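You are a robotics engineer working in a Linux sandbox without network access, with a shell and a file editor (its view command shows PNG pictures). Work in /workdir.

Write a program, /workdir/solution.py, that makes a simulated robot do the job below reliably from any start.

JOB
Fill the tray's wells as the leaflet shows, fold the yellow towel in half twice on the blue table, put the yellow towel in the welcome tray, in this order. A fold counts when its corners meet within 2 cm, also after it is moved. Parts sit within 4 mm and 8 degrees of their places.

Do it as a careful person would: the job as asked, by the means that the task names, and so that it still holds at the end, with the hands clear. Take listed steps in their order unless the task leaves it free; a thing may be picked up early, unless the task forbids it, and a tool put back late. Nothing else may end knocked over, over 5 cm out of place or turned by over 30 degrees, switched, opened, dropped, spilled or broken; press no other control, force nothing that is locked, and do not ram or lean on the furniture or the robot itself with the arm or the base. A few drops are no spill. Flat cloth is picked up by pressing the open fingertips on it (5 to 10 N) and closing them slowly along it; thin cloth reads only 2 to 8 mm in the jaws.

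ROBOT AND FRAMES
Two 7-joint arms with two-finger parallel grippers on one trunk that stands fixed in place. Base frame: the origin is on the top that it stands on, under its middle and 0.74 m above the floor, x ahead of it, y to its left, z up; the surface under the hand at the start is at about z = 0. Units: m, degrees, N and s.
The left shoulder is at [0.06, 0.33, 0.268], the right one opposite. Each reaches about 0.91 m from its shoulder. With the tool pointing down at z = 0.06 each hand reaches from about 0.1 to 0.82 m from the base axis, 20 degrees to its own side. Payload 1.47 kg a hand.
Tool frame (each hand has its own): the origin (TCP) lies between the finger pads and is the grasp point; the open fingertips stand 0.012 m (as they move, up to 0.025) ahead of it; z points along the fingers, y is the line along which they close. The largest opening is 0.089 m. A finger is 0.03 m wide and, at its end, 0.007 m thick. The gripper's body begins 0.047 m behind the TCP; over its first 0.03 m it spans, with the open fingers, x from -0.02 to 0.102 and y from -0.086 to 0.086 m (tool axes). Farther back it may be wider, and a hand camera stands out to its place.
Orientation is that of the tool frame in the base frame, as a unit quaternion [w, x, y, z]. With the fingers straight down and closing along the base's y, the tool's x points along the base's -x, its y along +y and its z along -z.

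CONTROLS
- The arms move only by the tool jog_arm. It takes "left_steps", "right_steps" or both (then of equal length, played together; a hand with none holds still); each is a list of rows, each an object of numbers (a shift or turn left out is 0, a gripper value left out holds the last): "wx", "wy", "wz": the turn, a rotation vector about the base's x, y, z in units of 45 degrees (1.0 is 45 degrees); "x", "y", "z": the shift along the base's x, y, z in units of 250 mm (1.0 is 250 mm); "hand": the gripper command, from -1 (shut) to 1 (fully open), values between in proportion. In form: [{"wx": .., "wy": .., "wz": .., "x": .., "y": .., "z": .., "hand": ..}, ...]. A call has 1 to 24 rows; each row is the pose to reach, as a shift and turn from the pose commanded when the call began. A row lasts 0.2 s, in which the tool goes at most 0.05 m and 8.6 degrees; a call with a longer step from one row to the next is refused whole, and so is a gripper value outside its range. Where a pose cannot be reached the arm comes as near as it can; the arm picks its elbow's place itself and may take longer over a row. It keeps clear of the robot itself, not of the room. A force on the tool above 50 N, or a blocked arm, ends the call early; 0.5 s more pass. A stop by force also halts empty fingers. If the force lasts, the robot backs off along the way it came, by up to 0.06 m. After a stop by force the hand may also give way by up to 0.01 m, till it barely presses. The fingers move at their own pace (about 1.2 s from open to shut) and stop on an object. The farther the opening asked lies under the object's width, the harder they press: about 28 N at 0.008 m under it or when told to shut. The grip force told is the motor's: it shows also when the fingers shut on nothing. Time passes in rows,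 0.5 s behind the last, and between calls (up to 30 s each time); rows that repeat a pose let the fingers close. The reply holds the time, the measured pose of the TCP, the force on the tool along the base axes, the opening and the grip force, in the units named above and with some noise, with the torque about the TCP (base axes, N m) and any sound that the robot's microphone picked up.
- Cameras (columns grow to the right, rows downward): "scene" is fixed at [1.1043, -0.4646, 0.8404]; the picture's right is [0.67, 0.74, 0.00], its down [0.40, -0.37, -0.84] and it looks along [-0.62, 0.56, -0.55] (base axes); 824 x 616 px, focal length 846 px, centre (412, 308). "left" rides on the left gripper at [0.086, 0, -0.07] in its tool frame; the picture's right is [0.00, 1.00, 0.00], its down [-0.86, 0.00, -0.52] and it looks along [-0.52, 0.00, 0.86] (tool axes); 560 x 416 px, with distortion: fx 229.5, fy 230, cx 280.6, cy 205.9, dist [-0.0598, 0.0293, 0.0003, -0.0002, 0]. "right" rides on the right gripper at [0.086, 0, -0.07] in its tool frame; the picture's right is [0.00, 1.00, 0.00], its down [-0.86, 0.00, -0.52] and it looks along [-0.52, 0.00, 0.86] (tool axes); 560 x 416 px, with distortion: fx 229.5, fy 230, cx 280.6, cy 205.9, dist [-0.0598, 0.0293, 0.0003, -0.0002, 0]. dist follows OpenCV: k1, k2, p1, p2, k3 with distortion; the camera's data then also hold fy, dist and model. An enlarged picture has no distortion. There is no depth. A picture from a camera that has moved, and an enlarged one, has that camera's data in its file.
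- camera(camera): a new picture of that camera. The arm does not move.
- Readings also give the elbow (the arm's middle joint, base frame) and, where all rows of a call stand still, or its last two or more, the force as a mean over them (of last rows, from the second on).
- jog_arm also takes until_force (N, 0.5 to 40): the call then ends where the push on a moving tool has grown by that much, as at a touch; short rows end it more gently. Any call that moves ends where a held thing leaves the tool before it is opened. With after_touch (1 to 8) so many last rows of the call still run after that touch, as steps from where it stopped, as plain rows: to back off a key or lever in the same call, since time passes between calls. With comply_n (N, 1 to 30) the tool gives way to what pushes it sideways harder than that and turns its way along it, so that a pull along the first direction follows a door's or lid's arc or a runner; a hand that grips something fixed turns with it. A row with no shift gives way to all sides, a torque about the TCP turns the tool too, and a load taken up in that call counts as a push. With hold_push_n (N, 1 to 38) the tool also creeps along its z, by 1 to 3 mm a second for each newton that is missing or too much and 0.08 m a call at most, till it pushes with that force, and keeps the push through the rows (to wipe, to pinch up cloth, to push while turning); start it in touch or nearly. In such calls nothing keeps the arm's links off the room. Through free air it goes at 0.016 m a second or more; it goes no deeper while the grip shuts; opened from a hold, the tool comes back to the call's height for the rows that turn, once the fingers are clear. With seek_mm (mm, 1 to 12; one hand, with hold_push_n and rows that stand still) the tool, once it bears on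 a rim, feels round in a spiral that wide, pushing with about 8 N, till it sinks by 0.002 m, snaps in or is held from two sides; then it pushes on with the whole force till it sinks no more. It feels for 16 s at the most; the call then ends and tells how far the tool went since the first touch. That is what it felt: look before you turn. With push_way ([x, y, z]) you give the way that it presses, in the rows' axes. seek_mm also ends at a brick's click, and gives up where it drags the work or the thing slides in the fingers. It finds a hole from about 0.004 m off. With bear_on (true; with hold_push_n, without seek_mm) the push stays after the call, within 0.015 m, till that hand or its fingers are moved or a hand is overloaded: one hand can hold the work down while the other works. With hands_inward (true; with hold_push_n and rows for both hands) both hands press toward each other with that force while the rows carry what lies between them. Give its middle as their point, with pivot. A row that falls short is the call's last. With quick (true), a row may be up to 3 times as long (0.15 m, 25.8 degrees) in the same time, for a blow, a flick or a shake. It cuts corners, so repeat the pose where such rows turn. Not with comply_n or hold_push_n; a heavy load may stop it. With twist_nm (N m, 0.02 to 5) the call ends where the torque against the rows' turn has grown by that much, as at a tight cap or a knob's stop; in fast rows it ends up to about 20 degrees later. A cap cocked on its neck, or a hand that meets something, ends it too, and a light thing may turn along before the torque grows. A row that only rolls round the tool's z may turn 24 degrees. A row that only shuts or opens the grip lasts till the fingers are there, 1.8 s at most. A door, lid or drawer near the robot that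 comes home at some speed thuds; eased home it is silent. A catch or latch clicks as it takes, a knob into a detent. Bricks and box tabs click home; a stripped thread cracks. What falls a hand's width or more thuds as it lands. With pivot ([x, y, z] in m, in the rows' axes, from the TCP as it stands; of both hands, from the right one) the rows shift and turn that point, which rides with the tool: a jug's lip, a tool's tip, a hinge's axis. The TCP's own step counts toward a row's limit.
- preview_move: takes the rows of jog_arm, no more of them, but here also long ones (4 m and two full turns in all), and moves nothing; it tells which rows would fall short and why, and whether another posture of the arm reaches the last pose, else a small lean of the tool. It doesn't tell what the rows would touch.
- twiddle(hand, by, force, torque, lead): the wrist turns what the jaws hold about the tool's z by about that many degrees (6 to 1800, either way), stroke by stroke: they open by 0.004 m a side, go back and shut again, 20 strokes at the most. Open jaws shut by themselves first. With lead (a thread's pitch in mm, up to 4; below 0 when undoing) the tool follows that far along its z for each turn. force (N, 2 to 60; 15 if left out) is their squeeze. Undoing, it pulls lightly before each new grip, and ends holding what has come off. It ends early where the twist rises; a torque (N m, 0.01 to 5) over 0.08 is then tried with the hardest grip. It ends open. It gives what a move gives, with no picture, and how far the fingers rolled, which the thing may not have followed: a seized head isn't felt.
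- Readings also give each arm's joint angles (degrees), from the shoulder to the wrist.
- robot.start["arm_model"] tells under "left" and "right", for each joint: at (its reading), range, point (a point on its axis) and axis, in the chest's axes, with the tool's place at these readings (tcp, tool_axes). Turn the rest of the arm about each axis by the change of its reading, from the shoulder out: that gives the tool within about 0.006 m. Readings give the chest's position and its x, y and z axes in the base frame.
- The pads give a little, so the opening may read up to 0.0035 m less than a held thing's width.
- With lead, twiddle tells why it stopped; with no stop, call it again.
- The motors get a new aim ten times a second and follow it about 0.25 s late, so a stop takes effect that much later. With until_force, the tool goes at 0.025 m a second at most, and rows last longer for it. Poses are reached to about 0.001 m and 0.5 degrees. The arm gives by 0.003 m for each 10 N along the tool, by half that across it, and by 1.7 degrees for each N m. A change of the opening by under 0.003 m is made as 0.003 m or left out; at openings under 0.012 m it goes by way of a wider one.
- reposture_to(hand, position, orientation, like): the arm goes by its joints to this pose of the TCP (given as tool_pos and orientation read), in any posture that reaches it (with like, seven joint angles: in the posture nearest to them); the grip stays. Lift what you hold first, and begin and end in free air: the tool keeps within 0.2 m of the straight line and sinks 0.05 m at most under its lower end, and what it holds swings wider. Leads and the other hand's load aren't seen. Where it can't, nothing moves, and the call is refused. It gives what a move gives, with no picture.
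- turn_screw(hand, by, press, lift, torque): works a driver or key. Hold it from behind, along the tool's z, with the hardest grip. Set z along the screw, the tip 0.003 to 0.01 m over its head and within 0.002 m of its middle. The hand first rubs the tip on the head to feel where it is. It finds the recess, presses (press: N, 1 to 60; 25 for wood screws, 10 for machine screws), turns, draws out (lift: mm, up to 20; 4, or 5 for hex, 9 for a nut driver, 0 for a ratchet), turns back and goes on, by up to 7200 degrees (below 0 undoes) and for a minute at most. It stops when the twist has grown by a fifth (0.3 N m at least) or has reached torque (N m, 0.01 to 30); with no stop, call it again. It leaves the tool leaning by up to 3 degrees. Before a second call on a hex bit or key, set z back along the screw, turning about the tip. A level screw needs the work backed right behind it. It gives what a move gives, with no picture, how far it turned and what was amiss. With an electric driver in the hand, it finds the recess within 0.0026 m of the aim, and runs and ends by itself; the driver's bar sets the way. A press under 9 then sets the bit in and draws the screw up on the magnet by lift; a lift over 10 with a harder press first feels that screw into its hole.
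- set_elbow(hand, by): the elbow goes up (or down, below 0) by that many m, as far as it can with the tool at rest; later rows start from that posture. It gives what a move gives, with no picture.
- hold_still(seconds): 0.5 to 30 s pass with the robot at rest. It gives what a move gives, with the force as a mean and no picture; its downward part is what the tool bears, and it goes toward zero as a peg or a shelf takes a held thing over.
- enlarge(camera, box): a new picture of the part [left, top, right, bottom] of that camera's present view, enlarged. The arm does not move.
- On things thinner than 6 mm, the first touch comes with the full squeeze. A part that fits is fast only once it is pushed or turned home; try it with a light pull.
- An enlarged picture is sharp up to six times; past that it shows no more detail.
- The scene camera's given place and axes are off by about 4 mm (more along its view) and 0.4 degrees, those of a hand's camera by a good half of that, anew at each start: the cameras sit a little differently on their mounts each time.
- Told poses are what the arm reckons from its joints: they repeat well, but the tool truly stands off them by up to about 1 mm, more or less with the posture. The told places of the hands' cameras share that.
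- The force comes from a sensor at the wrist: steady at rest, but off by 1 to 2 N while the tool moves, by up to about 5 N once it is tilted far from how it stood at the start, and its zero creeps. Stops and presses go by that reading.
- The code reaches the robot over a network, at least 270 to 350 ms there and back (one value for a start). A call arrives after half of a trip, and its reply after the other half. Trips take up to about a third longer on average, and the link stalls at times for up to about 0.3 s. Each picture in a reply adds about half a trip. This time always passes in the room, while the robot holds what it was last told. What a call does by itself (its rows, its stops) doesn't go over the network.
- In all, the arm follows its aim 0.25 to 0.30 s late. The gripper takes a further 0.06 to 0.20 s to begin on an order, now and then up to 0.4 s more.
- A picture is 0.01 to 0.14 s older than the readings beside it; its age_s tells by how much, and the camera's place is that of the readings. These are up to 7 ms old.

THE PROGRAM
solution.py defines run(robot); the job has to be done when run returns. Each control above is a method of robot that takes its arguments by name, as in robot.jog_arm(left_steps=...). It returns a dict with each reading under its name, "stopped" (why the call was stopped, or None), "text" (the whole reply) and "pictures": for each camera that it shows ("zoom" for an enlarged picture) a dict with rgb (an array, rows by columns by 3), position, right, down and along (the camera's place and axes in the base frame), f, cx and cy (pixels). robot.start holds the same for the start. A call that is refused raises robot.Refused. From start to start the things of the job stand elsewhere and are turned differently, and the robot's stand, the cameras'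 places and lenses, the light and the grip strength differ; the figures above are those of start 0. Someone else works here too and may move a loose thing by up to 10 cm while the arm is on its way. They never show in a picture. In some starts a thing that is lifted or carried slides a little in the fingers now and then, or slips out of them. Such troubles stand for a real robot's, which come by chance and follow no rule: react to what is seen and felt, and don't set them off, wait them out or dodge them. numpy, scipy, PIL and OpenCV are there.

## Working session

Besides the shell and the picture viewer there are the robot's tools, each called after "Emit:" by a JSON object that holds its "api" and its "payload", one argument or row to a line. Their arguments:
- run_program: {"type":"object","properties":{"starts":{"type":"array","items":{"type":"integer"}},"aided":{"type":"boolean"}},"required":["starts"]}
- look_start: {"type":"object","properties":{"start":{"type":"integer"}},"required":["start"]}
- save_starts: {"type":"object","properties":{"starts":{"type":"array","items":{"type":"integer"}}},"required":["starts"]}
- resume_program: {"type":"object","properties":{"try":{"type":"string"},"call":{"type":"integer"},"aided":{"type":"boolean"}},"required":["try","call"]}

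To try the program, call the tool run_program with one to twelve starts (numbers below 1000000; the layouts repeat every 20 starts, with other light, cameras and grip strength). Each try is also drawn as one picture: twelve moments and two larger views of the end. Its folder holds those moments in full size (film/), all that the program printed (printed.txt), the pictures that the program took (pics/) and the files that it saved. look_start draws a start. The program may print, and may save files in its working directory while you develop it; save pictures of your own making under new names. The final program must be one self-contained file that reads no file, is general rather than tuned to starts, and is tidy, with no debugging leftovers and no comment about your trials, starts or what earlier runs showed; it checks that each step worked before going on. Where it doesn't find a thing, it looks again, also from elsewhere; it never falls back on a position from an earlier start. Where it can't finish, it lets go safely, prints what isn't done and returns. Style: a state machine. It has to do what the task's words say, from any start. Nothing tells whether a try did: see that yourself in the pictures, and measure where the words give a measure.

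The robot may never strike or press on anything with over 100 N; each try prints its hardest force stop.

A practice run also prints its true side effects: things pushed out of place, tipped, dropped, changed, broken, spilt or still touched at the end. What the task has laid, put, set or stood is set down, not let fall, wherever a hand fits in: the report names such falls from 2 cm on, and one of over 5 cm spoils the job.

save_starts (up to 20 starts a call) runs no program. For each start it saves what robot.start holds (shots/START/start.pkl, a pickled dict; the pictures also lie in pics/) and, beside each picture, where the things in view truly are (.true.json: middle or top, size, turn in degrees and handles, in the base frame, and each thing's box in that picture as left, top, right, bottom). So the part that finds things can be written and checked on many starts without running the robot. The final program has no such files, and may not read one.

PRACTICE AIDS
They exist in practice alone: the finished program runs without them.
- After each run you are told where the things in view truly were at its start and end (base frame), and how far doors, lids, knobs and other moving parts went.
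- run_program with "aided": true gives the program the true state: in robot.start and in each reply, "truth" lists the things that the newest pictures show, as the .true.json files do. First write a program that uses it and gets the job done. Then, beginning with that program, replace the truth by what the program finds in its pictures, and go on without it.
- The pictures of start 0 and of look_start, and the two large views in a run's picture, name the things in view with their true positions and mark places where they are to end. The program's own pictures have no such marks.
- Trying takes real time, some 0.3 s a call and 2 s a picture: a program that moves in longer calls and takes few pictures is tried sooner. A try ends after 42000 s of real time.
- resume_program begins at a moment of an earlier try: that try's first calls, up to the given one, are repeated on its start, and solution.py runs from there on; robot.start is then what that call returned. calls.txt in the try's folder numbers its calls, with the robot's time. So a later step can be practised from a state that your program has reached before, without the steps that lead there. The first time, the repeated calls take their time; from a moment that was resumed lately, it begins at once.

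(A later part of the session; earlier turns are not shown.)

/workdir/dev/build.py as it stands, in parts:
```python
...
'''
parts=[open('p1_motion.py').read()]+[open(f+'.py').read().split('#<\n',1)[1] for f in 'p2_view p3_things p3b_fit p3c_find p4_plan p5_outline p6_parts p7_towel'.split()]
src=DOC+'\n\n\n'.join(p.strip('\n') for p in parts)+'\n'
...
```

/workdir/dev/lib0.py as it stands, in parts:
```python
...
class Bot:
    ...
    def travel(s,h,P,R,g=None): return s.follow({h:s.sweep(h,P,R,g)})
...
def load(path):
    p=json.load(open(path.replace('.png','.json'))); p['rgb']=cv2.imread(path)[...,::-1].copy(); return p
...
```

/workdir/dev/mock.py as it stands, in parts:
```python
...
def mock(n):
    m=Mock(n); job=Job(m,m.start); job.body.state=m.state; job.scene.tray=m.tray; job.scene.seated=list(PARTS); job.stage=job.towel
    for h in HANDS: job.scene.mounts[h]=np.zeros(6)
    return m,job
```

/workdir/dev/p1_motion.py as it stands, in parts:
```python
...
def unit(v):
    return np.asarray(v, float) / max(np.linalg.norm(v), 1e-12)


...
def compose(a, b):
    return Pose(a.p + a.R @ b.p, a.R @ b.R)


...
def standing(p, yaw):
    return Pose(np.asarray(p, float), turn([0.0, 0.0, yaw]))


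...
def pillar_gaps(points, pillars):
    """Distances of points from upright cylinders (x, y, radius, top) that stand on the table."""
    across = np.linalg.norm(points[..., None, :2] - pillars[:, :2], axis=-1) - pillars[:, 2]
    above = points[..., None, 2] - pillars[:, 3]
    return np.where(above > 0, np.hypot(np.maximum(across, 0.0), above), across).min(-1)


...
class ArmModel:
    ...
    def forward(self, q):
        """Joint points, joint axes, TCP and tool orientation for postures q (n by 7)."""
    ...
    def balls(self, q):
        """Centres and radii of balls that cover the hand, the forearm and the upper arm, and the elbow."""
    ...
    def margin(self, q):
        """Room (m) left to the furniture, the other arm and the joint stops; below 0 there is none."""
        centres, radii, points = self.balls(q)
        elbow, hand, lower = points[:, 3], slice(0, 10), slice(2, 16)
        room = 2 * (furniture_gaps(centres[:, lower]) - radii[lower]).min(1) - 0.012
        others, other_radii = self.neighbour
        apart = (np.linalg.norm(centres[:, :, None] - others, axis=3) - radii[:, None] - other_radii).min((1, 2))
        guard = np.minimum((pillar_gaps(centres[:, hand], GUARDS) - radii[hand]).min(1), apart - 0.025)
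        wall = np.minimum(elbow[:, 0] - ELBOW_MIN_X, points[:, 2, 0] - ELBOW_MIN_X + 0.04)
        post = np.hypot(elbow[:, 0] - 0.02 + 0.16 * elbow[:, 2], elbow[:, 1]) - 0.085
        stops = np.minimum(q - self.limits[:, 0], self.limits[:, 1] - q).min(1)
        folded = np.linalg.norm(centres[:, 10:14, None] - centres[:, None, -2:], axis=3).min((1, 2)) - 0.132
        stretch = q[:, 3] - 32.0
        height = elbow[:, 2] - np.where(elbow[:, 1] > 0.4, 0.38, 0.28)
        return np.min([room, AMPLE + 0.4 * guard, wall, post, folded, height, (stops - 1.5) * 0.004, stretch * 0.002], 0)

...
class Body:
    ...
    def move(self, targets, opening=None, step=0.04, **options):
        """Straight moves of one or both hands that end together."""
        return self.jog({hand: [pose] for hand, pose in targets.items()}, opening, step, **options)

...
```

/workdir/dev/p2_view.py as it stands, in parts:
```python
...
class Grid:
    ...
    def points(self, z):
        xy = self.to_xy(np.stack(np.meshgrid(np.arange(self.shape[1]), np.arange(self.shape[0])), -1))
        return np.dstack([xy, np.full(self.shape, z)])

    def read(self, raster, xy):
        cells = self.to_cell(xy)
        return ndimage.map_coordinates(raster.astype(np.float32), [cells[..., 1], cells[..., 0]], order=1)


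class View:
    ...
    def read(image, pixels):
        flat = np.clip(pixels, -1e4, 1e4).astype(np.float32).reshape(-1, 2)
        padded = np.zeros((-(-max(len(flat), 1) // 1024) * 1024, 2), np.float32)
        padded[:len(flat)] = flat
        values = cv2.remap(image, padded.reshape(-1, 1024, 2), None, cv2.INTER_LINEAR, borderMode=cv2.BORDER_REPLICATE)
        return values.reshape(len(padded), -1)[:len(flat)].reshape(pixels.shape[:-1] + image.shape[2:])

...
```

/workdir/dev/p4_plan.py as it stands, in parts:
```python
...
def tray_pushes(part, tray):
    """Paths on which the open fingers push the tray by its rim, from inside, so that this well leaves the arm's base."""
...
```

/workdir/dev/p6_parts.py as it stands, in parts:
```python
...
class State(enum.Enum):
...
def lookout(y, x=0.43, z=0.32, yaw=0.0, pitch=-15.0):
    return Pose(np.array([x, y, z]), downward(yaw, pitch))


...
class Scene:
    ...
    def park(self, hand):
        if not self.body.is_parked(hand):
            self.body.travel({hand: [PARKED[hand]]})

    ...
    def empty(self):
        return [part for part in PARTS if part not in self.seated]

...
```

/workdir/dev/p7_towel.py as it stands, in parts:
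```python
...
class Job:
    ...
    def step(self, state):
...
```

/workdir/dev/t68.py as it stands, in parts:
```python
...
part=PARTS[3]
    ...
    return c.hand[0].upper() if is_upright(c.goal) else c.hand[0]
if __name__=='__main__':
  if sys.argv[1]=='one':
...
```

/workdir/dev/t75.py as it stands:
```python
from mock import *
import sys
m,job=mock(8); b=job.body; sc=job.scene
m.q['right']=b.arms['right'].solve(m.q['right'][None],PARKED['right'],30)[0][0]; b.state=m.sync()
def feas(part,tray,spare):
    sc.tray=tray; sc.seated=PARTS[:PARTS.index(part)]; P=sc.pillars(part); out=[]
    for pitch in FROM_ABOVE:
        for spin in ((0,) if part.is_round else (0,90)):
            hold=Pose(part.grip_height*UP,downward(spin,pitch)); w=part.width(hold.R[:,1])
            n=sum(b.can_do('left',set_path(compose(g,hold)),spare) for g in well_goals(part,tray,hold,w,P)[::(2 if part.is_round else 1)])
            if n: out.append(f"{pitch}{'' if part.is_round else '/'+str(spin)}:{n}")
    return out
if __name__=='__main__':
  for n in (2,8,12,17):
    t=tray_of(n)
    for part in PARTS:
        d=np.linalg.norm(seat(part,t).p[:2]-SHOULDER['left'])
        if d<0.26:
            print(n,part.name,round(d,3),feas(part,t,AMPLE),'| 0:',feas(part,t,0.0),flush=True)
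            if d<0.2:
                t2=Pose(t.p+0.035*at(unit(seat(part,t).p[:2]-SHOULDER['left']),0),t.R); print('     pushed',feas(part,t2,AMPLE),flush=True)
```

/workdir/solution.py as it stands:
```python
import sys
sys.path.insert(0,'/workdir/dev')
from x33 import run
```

Emit:
{"api": "run_program", "payload": {
  "starts": [15,19],
  "aided": true
}}

```text
start 15: the program ran to its end; ended at 94 s after 61 calls; force stops 0; side effects: none; picture: runs/063_start15/film.png
truly, at the start (base frame, m): oak welcome tray middle [0.271, 0.617, 0.017], turned -125.0 degrees; blue tooth tumbler middle [0.369, -0.002, 0.043], turned 28.0 degrees; little shampoo bottle middle [0.119, 0.052, 0.039], turned -55.0 degrees; little gel bottle middle [0.172, -0.123, 0.043], turned 168.0 degrees; little lotion bottle middle [0.38, -0.089, 0.046], turned -132.0 degrees; wrapped rose soap middle [0.308, -0.125, 0.031], turned 90.0 degrees; yellow towel middle [0.27, 0.221, 0.022], its own corners [[0.19, 0.161, 0.009], [0.289, 0.306, 0.003], [0.283, 0.238, 0.066], [0.344, 0.077, 0.003]], 25% lying open; blue table top [0.17, 0.3, 0.0], turned 90.0 degrees; welcome tray top [0.25, 0.586, 0.006], turned -125.0 degrees
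truly, at the end (base frame, m): oak welcome tray middle [0.271, 0.617, 0.017], turned -125.0 degrees; blue tooth tumbler middle [0.369, -0.002, 0.043], turned 28.0 degrees; little shampoo bottle middle [0.119, 0.052, 0.039], turned -55.0 degrees; little gel bottle middle [0.172, -0.123, 0.043], turned 168.0 degrees; little lotion bottle middle [0.38, -0.089, 0.046], turned -132.0 degrees; wrapped rose soap middle [0.308, -0.125, 0.031], turned 90.0 degrees; yellow towel middle [0.27, 0.221, 0.022], its own corners [[0.19, 0.161, 0.009], [0.289, 0.306, 0.003], [0.283, 0.238, 0.066], [0.344, 0.077, 0.003]], 25% lying open; blue table top [0.17, 0.3, 0.0], turned 90.0 degrees; welcome tray top [0.25, 0.586, 0.006], turned -125.0 degrees; welcome tray leaflet middle [-0.064, 0.67, 0.133], turned 90.0 degrees
70 10 end [-77. -40.  10. 179.  10.  41.  -7.] [0.14  0.163]
70 25 end [-85. -41.  22. 178.  22.  42. -15.] [0.129 0.177]
65 40 DRIFT 4 from [-87. -43.  32. 178.  31.  45. -21.] [0.119 0.188] -> [0.115 0.183] got [-83. -44.  28. 179.  27.  45. -17.] [0.119 0.179]
60 55 DRIFT 4 from [-102.  -40.   53.  170.   46.   46.  -32.] [0.131 0.239] -> [0.128 0.235] got [-98. -40.  49. 172.  43.  45. -29.] [0.129 0.23 ]
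55 70 DRIFT 11 from [-120.  -56.   74.  162.   64.   62.  -46.] [0.157 0.284] -> [0.143 0.272] got [-111.  -47.   66.  166.   56.   53.  -39.] [0.141 0.265]

start 19: the program ran to its end; ended at 60 s after 39 calls; force stops 0; side effects: none; picture: runs/063_start19/film.png
truly, at the start (base frame, m): oak welcome tray middle [0.265, 0.619, 0.017], turned -120.0 degrees; blue tooth tumbler middle [0.43, -0.15, 0.043], turned -102.0 degrees; little shampoo bottle middle [0.25, -0.104, 0.039], turned 91.0 degrees; little gel bottle middle [0.433, 0.112, 0.043], turned -59.0 degrees; little lotion bottle middle [0.206, 0.055, 0.046], turned -45.0 degrees; wrapped rose soap middle [0.411, 0.006, 0.031], turned -58.0 degrees; yellow towel middle [0.269, 0.237, 0.022], its own corners [[0.184, 0.179, 0.009], [0.289, 0.323, 0.003], [0.279, 0.256, 0.067], [0.341, 0.091, 0.003]], 26% lying open; blue table top [0.17, 0.3, 0.0], turned 90.0 degrees; welcome tray top [0.246, 0.586, 0.006], turned -120.0 degrees
truly, at the end (base frame, m): oak welcome tray middle [0.265, 0.619, 0.017], turned -120.0 degrees; blue tooth tumbler middle [0.43, -0.15, 0.043], turned -102.0 degrees; little shampoo bottle middle [0.25, -0.104, 0.039], turned 91.0 degrees; little gel bottle middle [0.433, 0.112, 0.043], turned -59.0 degrees; little lotion bottle middle [0.206, 0.055, 0.046], turned -45.0 degrees; wrapped rose soap middle [0.411, 0.006, 0.031], turned -58.0 degrees; yellow towel middle [0.269, 0.237, 0.022], its own corners [[0.184, 0.179, 0.009], [0.289, 0.323, 0.003], [0.279, 0.256, 0.067], [0.341, 0.091, 0.003]], 26% lying open; blue table top [0.17, 0.3, 0.0], turned 90.0 degrees; welcome tray top [0.246, 0.586, 0.006], turned -120.0 degrees
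72 -20 no route
72 -5 end [-69. -38.  -5. 178.  -5.  40.   4.] [0.161 0.15 ]
50 45 DRIFT 5 from [-80. -41.  41. 175.  37.  45. -24.] [0.124 0.209] -> [0.121 0.205] got [-76. -40.  35. 176.  33.  44. -22.] [0.126 0.201]
45 60 DRIFT 4 from [-94. -44.  60. 168.  52.  50. -36.] [0.134 0.251] -> [0.13  0.247] got [-89. -42.  56. 170.  48.  48. -33.] [0.13  0.242]
40 80 no route
```

```bash
cd /workdir/dev; cat > t74.py <<'EOF'
from mock import *
m,job=mock(8); arm=job.body.arm('left')
B=[[-83,-44,28,179,27,45,-17],[-87,-43,32,178,31,45,-21],[-76,-40,35,176,33,44,-22],[-80,-41,41,175,37,45,-24],[-90.8,-55,41.2,174,38.7,58.6,-160.8],[-98,-40,49,172,43,45,-29],[-102,-40,53,170,46,46,-32],[-89,-42,56,170,48,48,-33],[-94,-44,60,168,52,50,-36],[-111,-47,66,166,56,53,-39],[-120,-56,74,162,64,62,-46],
 [-77,-40,10,179,10,41,-7],[-85,-41,22,178,22,42,-15],[-69,-38,-5,178,-5,40,4],[-52.5,-43.1,-9.4,177.9,-8.8,44.2,-167.8]]
for q in B:
    q=np.array([q],float); c,r,pts=arm.balls(q); _,ax,_,_=arm.forward(q)
    S=pts[0,1]; w=pts[0,5]; f=ax[0,4]; fore=w+np.arange(0,0.25,0.01)[:,None]*f
    d=lambda p: int(1000*np.linalg.norm(fore-p,axis=1).min())
    print(q[0,1:4],'housing',[d(S+s*ax[0,1]) for s in (-0.12,-0.09,-0.07,-0.05,-0.03,0)],'below',[d(S-z*UP) for z in (-0.04,0.05,0.1)],'guard',(pillar_gaps(c[0,10:16],GUARDS)-0.058).min().round(3),'upper',[d(S+t*(pts[0,2]-S)-0.06*ax[0,1]) for t in (0.2,0.4)])
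EOF
python3 t74.py
```

```text
[-44.  28. 179.] housing [132, 122, 119, 120, 123, 135] below [110, 167, 201] guard -0.013 upper [118, 117]
[-43.  32. 178.] housing [127, 120, 119, 121, 126, 140] below [117, 171, 204] guard -0.01 upper [117, 116]
[-40.  35. 176.] housing [127, 123, 124, 128, 135, 150] below [128, 180, 212] guard -0.001 upper [122, 118]
[-41.  41. 175.] housing [118, 118, 121, 128, 137, 155] below [134, 184, 216] guard 0.004 upper [119, 115]
[-55.   41.2 174. ] housing [121, 121, 126, 133, 142, 160] below [135, 195, 234] guard 0.012 upper [123, 117]
[-40.  49. 172.] housing [112, 118, 126, 137, 149, 170] below [150, 198, 228] guard 0.019 upper [123, 116]
[-40.  53. 170.] housing [112, 122, 132, 144, 157, 180] below [160, 207, 237] guard 0.029 upper [128, 118]
[-42.  56. 170.] housing [106, 117, 129, 142, 156, 180] below [161, 206, 236] guard 0.029 upper [125, 115]
[-44.  60. 168.] housing [106, 122, 135, 149, 165, 189] below [171, 216, 246] guard 0.039 upper [130, 118]
[-47.  66. 166.] housing [105, 125, 140, 156, 173, 199] below [183, 224, 253] guard 0.05 upper [134, 120]
[-56.  74. 162.] housing [113, 138, 155, 172, 190, 218] below [204, 240, 269] guard 0.071 upper [146, 128]
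[-40.  10. 179.] housing [164, 148, 141, 135, 133, 135] below [109, 167, 201] guard -0.011 upper [137, 136]
[-41.  22. 178.] housing [146, 135, 131, 130, 132, 140] below [115, 172, 206] guard -0.008 upper [128, 126]
[-38.  -5. 178.] housing [192, 173, 162, 152, 145, 140] below [114, 172, 205] guard -0.008 upper [155, 153]
[-43.1  -9.4 177.9] housing [199, 179, 167, 156, 148, 140] below [112, 175, 211] guard -0.003 upper [159, 157]
```

```bash
cd /workdir/dev; python3 - <<'EOF'
s=open('p1_motion.py').read()
s=s.replace('''        folded = np.linalg.norm(centres[:, 10:14, None] - centres[:, None, -2:], axis=3).min((1, 2)) - 0.132
''','''        forearm, housing = np.linspace(centres[:, 10], centres[:, 13], 10), 1.3 * centres[:, -2:] - 0.3 * points[:, None, 1]
        folded = np.linalg.norm(forearm[:, :, None] - housing, axis=3).min((0, 2)) - 0.127
''')
s=s.replace('"""Room (m) left to the furniture, the other arm and the joint stops; below 0 there is none."""','"""Room (m) left to the furniture, the other arm, its own shoulder and the joint stops; below 0 there is none."""')
open('p1_motion.py','w').write(s)
EOF
python3 t75.py; cat t72.py | head -40; cat t45.py | head -30
```

```text
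2 tumbler 0.186 ['-8:3', '-12:3', '-24:6', '12:4'] | 0: ['-8:3', '-12:4', '-24:7', '12:5']
     pushed ['0:10', '-8:5', '-12:5', '-24:5', '12:8']
2 shampoo 0.229 ['-8:3', '-12:3', '-24:4', '12:4'] | 0: ['0:6', '-8:4', '-12:3', '-24:4', '12:4']
8 gel 0.251 ['0:7', '-8:6', '-12:4', '-24:2', '12:6'] | 0: ['0:7', '-8:8', '-12:4', '-24:2', '12:6']
8 lotion 0.214 ['-8:3', '-12:4', '-24:1', '12:5'] | 0: ['0:6', '-8:3', '-12:4', '-24:1', '12:6']
8 soap 0.182 [] | 0: ['12/90:1']
     pushed ['-8/90:1', '12/90:1']
12 lotion 0.241 ['0:6', '-8:4', '-12:4', '-24:1', '12:5'] | 0: ['0:7', '-8:6', '-12:4', '-24:2', '12:5']
12 soap 0.187 ['-8/90:1'] | 0: ['-8/90:1']
     pushed ['0/90:1', '-8/90:1']
17 lotion 0.222 ['0:7', '-8:4', '-12:3', '-24:2', '12:4'] | 0: ['0:7', '-8:5', '-12:4', '-24:3', '12:4']
17 soap 0.182 ['12/90:1'] | 0: ['12/90:1']
     pushed ['-8/90:1', '12/90:1']
from t68 import *
# lay-down fallback through the states, on the mock
for yaw in (142,232):
    sc.places={part:lying((0.08,0.134),yaw)}; truth=sc.places[part]; P.failed=[]
    sc.find_again=lambda p,v: sc.places[p]; m.held=0.0259; m.floor=0.015
    import p6_parts; p6_parts.part_in_hand=lambda *a: None
    st=State.CHOOSE; P.tries[PARTS[4],'missed']=1
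    for k in range(6):
        nx=job.step(st); print(st.name,nx.name,P.carry.hand,body.pose(P.carry.hand).p.round(3),{p.name:(q.p.round(3),q.R[2].round(2)) for p,q in sc.places.items()}); st=nx
from mock import *
import sys,io,contextlib
import p7_towel
for n in (eval(sys.argv[2]) if len(sys.argv)>2 else range(20)):
    m,job=mock(n); T=job.towel; c=T.centre; out=[]
    m.rect=(standing([0.375,c,0],90),np.array([0.25,0.078]),0.006); st=State.CHECK_STRIP; buf=io.StringIO()
    with contextlib.redirect_stdout(buf):
      for k in range(12):
        m.log=[]; nxt=job.step(st); out.append(st.name[:2]+st.name[6:8]+':'+''.join(m.log).replace('j',''))
        if st is State.SECOND_FOLD and nxt is State.CHECK_PACKET: m.rect=(standing([0.375,c+0.125,0],90),np.array([0.129,0.082]),0.012)
        if st is State.SLIDE and nxt is State.CHECK_PACKET: m.rect=(standing(at(T.packet.middle,0),0),np.array([0.129,0.082]),0.012)
        if st is State.STOW and nxt is State.CHECK_STOWED: m.rect=(standing(at(T.packet.middle,0),heading(T.packet.along)),np.array([0.129,0.082]),0.018)
        if nxt is State.CHECK_WELLS: nxt=State.VIEW_TOWEL
        st=nxt
        if st in(State.DONE,State.DRAW_OUT,State.RECOVER) or out[-1].startswith('LI'): break
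    print(n,(m.tray.p[:2]*100).round().astype(int),round(heading(m.tray.R[:,0])),' '.join(out[1:]),st.name,m.minz,[l for l in buf.getvalue().split('\n') if l[:4].isupper() or 'not' in l])
```

```bash
cd /workdir/dev; cat t68.py; cat > t78.py <<'EOF'
"""parts flow on the mock, with true places"""
from mock import *
import sys,io,contextlib,p6_parts
def things(n):
    j=json.load(open(f'/workdir/shots/{n}/pics/000_scene.true.json')); return j if isinstance(j,list) else next(v for v in j.values() if isinstance(v,list))
def flow(n,tray=None):
    m,job=mock(n); sc=job.scene; P=job.parts; b=job.body; job.stage=P; sc.seated=[]
    if tray is not None: sc.tray=m.tray=tray
    for t in things(n):
        for p in PARTS:
            if p.name in t['name']: sc.places[p]=standing(at(t['centre'],0),t['yaw'])
        if 'towel' in t['name']: sc.heap=np.array([[*t['centre'][:2],0.085,0.06]])
    b.travel({'left':[lookout(0.22)],'right':[PARKED['right']]})
    sc.look=lambda h: None; sc.find_again=lambda p,v: sc.places[p]; sc.see_tray=lambda *a: True
    def seek(*a):
        sc.park('left')
        if P.tries['push']>m.pushes/2: 
            m.pushes+=1
            if m.pushes%2==0:
                st=next(tray_pushes(sc.empty()[0],sc.tray)); sc.tray=Pose(sc.tray.p+TRAY_SHIFT*unit(st[2].p-st[1].p),sc.tray.R)
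        return True
    m.pushes=0; sc.seek_tray=seek
    p6_parts.part_in_hand=lambda *a: None; p6_parts.tray_by_wells=lambda v,t,*a:(t,1.0); p6_parts.well_shows=lambda *a:'part'
    st=State.CHOOSE; out=[]; buf=io.StringIO(); m.floor=-1
    with contextlib.redirect_stdout(buf):
      for k in range(60):
        if st is State.TAKE: m.held=P.carry.width
        if st in(State.SEAT,State.SET_DOWN):
            P.lower_part=lambda goal,above: b.move({P.carry.hand:compose(goal,P.carry.hold)})
        m.log=[]; nx=job.step(st)
        if st is not State.CHOOSE: out.append(st.name[:3].lower()+(f':{P.carry.part.name[:3]}{P.carry.hand[0]}{round(-np.degrees(np.arcsin(-P.carry.hold.R[2,0])))}' if st is State.TAKE else '')+''.join(m.log).replace('j',''))
        st=nx
        if st is State.CHECK_WELLS: break
    return ' '.join(out),buf.getvalue().split('\n')[:3]
if __name__=='__main__':
    for n in eval(sys.argv[1]):
        t0=time.time(); print(n,*flow(n),round(time.time()-t0),flush=True)
EOF
(python3 t78.py "range(0,10)" > o0.txt 2>&1 & python3 t78.py "range(10,20)" > o1.txt 2>&1; wait); cat o0.txt o1.txt
```

```text
from mock import *
import sys,time
m,job=mock(3); sc=job.scene; sc.seated=PARTS[:3]; P=job.parts; body=job.body
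for h in HANDS:
    body.travel({h:[PARKED[h]]})
part=PARTS[3]
def lying(xy,yaw): 
    R=turn([0,0,yaw])@turn([0,90,0]); return Pose(at(xy,part.half[0])-R@part.middle,R)
def code(xy,yaw):
    sc.places={part:lying(xy,yaw)}
    if (furniture_gaps(placed(sc.places[part],part.skin)+0.05*UP)<0.0).any(): return '#'
    c=P.plan(part)
    if c is None: return '.'
    return c.hand[0].upper() if is_upright(c.goal) else c.hand[0]
if __name__=='__main__':
  if sys.argv[1]=='one':
    for yaw in range(-38,320,45):
        t=time.time(); print(yaw,code((0.08,0.134),yaw),round(time.time()-t,1))
  else:
    for x in eval(sys.argv[1]):
        print('%5.2f'%x,' '.join(''.join(code((x,y),yaw) for yaw in (0,90,180,270,45,135)) for y in eval(sys.argv[2])),flush=True)
0 tak:tuml0 sea tak:shal0 sea tak:gell-24R sea tak:lotl0 sea tak:soal0 sea [''] 3
1 tak:tuml0R seaR tak:shal0R sea tak:gell0 sea tak:lotl0 sea tak:soal0 sea [''] 5
2 tak:tuml-8R sea tak:shal12 sea tak:gell0R sea tak:lotl-24R sea tak:soal0 sea [''] 7
3 tak:tuml0R seaR tak:shal0 sea tak:gell-24 sea tak:lotl0 sea tak:soal0 sea [''] 6
4 tak:tuml0R sea tak:shal0RR sea tak:gell0 sea tak:lotl0 sea tak:soal0R sea [''] 3
5 tak:tuml0R sea tak:shal0 sea tak:gell0 sea tak:lotl0 sea tak:soal0 sea [''] 2
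6 tak:tuml0 sea tak:shal0R sea tak:gell0 sea tak:lotl0 sea tak:soal-24 sea [''] 2
7 tak:tuml0R sea tak:shal0 sea tak:gell0 sea tak:lotl0 sea tak:soal0 sea [''] 2
8 tak:tuml0 sea tak:shal0R sea tak:gell0 sea tak:lotl-8R seaR shi tak:soal-8R sea [''] 7
9 tak:tuml0R sea tak:shal0 sea tak:gell0 sea tak:lotr-24R set tak:lotl0R sea tak:soal0 sea [''] 11
10 tak:tuml0 sea tak:shal-24 sea tak:gell0 sea tak:lotl0 sea tak:soal0 sea [''] 4
11 tak:tuml0R seaR tak:shar-36R set tak:shal0 sea tak:gell0 sea tak:lotl0 sea tak:soal0R sea [''] 7
12 tak:tuml0 sea tak:shal0 sea tak:gell0R seaR tak:lotl0R sea tak:soal-8 sea [''] 5
13 tak:tuml0 sea tak:shal0 sea tak:gell0 sea tak:lotl0 sea tak:soal0R sea [''] 2
14 tak:tuml0 sea tak:shal0R seaR tak:gell0R seaR tak:lotl0R sea tak:soal0 sea [''] 6
15 tak:tuml0 sea tak:shal0R sea tak:gell0 sea tak:lotl0 sea tak:soal0 sea [''] 2
16 tak:tuml0 sea tak:shal0 sea tak:gell0 sea tak:lotl0 sea tak:soal0 sea [''] 2
17 tak:tuml0R seaR tak:shal0 sea tak:gell0R seaR tak:lotl-24 sea tak:soal12R sea [''] 11
18 tak:tuml0 sea tak:shal0 sea tak:gell0 sea tak:lotr36R set tak:lotl0 sea tak:soal0R sea [''] 3
19 tak:tuml0 sea tak:shal0 sea tak:gell0RR sea tak:lotl0R sea tak:soal0 sea [''] 2
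```

```bash
cd /workdir/dev; (python3 t45.py x "range(0,10)" > o0.txt 2>&1 & python3 t45.py x "range(10,20)" > o1.txt 2>&1; wait); cut -c1-220 o0.txt o1.txt
```

```text
0 [23 63] -168 SE_F: CHPA: SL:R CHPA: ST:RR CHST: VIOW: LIUT:R VIEW_TOWEL [0.22, 0.23, 0.4, 0.36] []
1 [24 68] 78 SE_F: CHPA: SL: CHPA: ST:R CHST: VIOW: LIUT: VIEW_TOWEL [0.24] []
2 [28 59] 89 SE_F: CHPA: SL:R CHPA: ST:RR CHST: VIOW: LIUT: VIEW_TOWEL [0.22, 0.23, 0.4] []
3 [28 71] 125 SE_F: CHPA: SL: CHPA: ST:RR CHST:R VIOW: LIUT: VIEW_TOWEL [0.38, 0.38, 0.23] []
4 [27 62] -23 SE_F: CHPA: SL: CHPA: ST:R CHST: VIOW: LIUT:R VIEW_TOWEL [0.24, 0.26] []
5 [25 59] -104 SE_F: CHPA: SL: CHPA: ST:RR CHST: VIOW: LIUT:R VIEW_TOWEL [0.24, 0.4, 0.36] []
6 [24 63] 163 SE_F: CHPA: SL:RR CHPA: ST:RR CHST: VIOW: LIUT:R VIEW_TOWEL [0.22, 0.21, 0.23, 0.4, 0.36] []
7 [26 71] -23 SE_F: CHPA: SL: CHPA: ST:RR CHST:RR VIOW: LIUT:R VIEW_TOWEL [0.39, 0.37, 0.26, 0.26, 0.36] []
8 [26 59] 16 SE_F: CHPA: SL:RR CHPA: ST:R CHST: VIOW: LIUT:R VIEW_TOWEL [0.22, 0.21, 0.25, 0.26] []
9 [27 60] 64 SE_F: CHPA: SL: CHPA: ST:R CHST:R VIOW: LIUT: VIEW_TOWEL [0.24, 0.24] []
10 [31 49] -172 SE_F: CHPA: SL:RR CHPA: ST:RR CHST: VIOW: LIUT: VIEW_TOWEL [0.22, 0.21, 0.24, 0.4] []
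11 [28 67] 71 SE_F: CHPA: SL: CHPA: ST:R CHST: VIOW: LIUT:RR VIEW_TOWEL [0.24, 0.37, 0.35] []
12 [24 60] -11 SE_F: CHPA: SL: CHPA: ST:RR CHST:R VIOW: LIUT: VIEW_TOWEL [0.37, 0.38, 0.26] []
13 [27 70] 8 SE_F: CHPA: SL: CHPA: ST:RR CHST:R VIOW:R LIUT: VIEW_TOWEL [0.37, 0.38, 0.25, 0.26] []
14 [29 63] 66 SE_F: CHPA: SL: CHPA: ST:R CHST: VIOW: LIUT:R VIEW_TOWEL [0.24, 0.26] []
15 [27 62] -125 SE_F: CHPA: SL: CHPA: ST:RR CHST: VIOW: LIUT: VIEW_TOWEL [0.37, 0.38] []
16 [24 66] -13 SE_F: CHPA: SL: CHPA: ST:RR CHST: VIOW: LIUT: VIEW_TOWEL [0.38, 0.37] []
17 [24 61] 14 SE_F: CHPA: SL: CHPA: ST:R CHST: VIOW: LIUT:R VIEW_TOWEL [0.24, 0.26] []
18 [27 59] -77 SE_F: CHPA: SL: CHPA: ST:RR CHST:R VIOW: LIUT:R VIEW_TOWEL [0.37, 0.38, 0.25, 0.36] []
19 [26 62] -120 SE_F: CHPA: SL: CHPA: ST:RR CHST: VIOW: LIUT: VIEW_TOWEL [0.37, 0.39] []
```

```bash
cd /workdir/dev; ls; cat build.py; wc -l p*.py; ls /workdir; ls /workdir/runs 2>/dev/null | tail -20
```

```text
__pycache__
bak
balls0.pkl
balls1.pkl
build.py
corners.pkl
dat.py
dbg.py
final.py
go.py
kin.py
lg
lib0.py
lying.pkl
mm.py
mock.py
mont.py
mounts.pkl
mounts2.pkl
o0.txt
o1.txt
o_05.txt
o_1015.txt
o_1520.txt
o_510.txt
p1_motion.py
p2_view.py
p3_things.py
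p3b_fit.py
p3c_find.py
p4_plan.py
p5_outline.py
p6_parts.py
p7_towel.py
prevq.pkl
probes.pkl
queue.txt
seated.pkl
t1.py
t10.py
t11.py
t12.py
t13.py
t14.py
t15.py
t16.py
t17.py
t18.py
t19.py
t2.py
t20.py
t21.py
t22.py
t23.py
t24.py
t25.py
t26.py
t27.py
t28.py
t29.py
t3.py
t30.py
t31.py
t32.py
t33.py
t34.py
t35.py
t36.py
t37.py
t38.py
t39.py
t4.py
t40.py
t41.py
t42.py
t43.py
t44.py
t45.py
t46.py
t47.py
t48.py
t49.py
t5.py
t50.py
t51.py
t52.py
t53.py
t54.py
t55.py
t56.py
t57.py
t58.py
t59.py
t6.py
t60.py
t61.py
t62.py
t63.py
t64.py
t65.py
t66.py
t67.py
t68.py
t69.py
t7.py
t70.py
t71.py
t72.py
t73.py
t74.py
t75.py
t76.py
t77.py
t78.py
t8.py
t9.py
tl.py
variant.txt
x1.py
x10.py
x11.py
x12.py
x13.py
x14.py
x15.py
x16.py
x17.py
x18.py
x19.py
x2.py
x20.py
x21.py
x22.py
x23.py
x24.py
x25.py
x26.py
x27.py
x28.py
x29.py
x3.py
x30.py
x31.py
x32.py
x33.py
x4.py
x5.py
x6.py
x7.py
x8.py
x9.py
import re,ast
DOC='''"""Fills the welcome tray's wells, folds the yellow towel in half twice and lays it into the tray.

The job is a state machine (State, Job). Every state looks with the hands' cameras, acts, checks the outcome and
names the next state; a Setback leads to RECOVER, and from there to a new look.

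The parts are found by their shapes and colours, carried one by one, aimed at their wells by a picture of both and
lowered till they touch. The heaped towel is drawn out and hung out till a long hem lies flat, and is folded along its
length with both hands. One end is then turned over on to the other. The packet is slid over the table's edge, taken
by its faces and laid into the tray. A fold whose corners lie too far apart is made anew.
"""

'''
parts=[open('p1_motion.py').read()]+[open(f+'.py').read().split('#<\n',1)[1] for f in 'p2_view p3_things p3b_fit p3c_find p4_plan p5_outline p6_parts p7_towel'.split()]
src=DOC+'\n\n\n'.join(p.strip('\n') for p in parts)+'\n'
open('/workdir/solution.py','w').write(src); open('/workdir/dev/final.py','w').write(src)
tree=ast.parse(src); names=set()
for n in ast.walk(tree):
    if isinstance(n,(ast.FunctionDef,ast.ClassDef)): names.add(n.name)
for n in tree.body:
    if isinstance(n,ast.Assign):
        for t in n.targets:
            names|={x.id for x in ast.walk(t) if isinstance(x,ast.Name)}
print('lines',src.count('\n'),'unused',[n for n in names if len(re.findall(r'\b'+n+r'\b',src))<2],'longest',max(map(len,src.split('\n'))))
top=[n.name for n in tree.body if isinstance(n,(ast.FunctionDef,ast.ClassDef))]; print('dups',{n for n in top if top.count(n)>1})
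import sys
if 'spy' in sys.argv:
    open('/workdir/solution.py','a').write('''

class Logged:
    def __init__(self, robot):
        import time
        self.robot, self.start, self.Refused, self.file, self.n, self.clock = robot, robot.start, robot.Refused, open("log.txt", "w"), 0, time.time
        self.t0 = self.clock()

    def __getattr__(self, name):
        def call(**k):
            self.n += 1
            d = {a: (len(v) if a.endswith("steps") else v) for a, v in k.items() if a not in ("like", "orientation", "position")}
            try:
                r = getattr(self.robot, name)(**k)
            except self.Refused as e:
                print(self.n, "t", name, d, "REFUSED", e, file=self.file, flush=True)
                raise
            x = "".join(f" |{h[0]} {r[h + '_tool_pos']} o={r[h + '_opening']} F={r[h + '_ft_force']}" for h in HANDS
                        if "left_tool_pos" in r and (h + "_steps" in k or k.get("hand") == h))
            ex = [l[:150] for l in r["text"].split("\\n") if any(w in l for w in ["sound", "heard", "short", "stopped"])]
            print(self.n, f"t={r.get('t', 0):.0f}/{self.clock() - self.t0:.0f}", name, d, x, *ex, file=self.file, flush=True)
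            return r
        return call


def run(robot):
    logged = Logged(robot)
    job = Job(logged, robot.start)
    step = job.step

    def logged_step(state):
        print("#", state.name, logged.n, file=logged.file, flush=True)
        if logged.clock() - logged.t0 > 10500:
            raise GiveUp("the time is up")
        return step(state)
    job.step = logged_step
    job.run()
''')
   509 p1_motion.py
   144 p2_view.py
   102 p3_things.py
   154 p3b_fit.py
   217 p3c_find.py
   168 p4_plan.py
   271 p5_outline.py
   558 p6_parts.py
   686 p7_towel.py
  2809 total
dev
pics
runs
shots
solution.py
start0
starts
view
056_start42
056_start43
057_start43
057_start44
057_start45
057_start46
057_start47
057_start48
057_start49
057_start50
057_start51
057_start52
057_start53
057_start54
058_start48
059_start48
060_start48
062_start48
063_start15
063_start19
```

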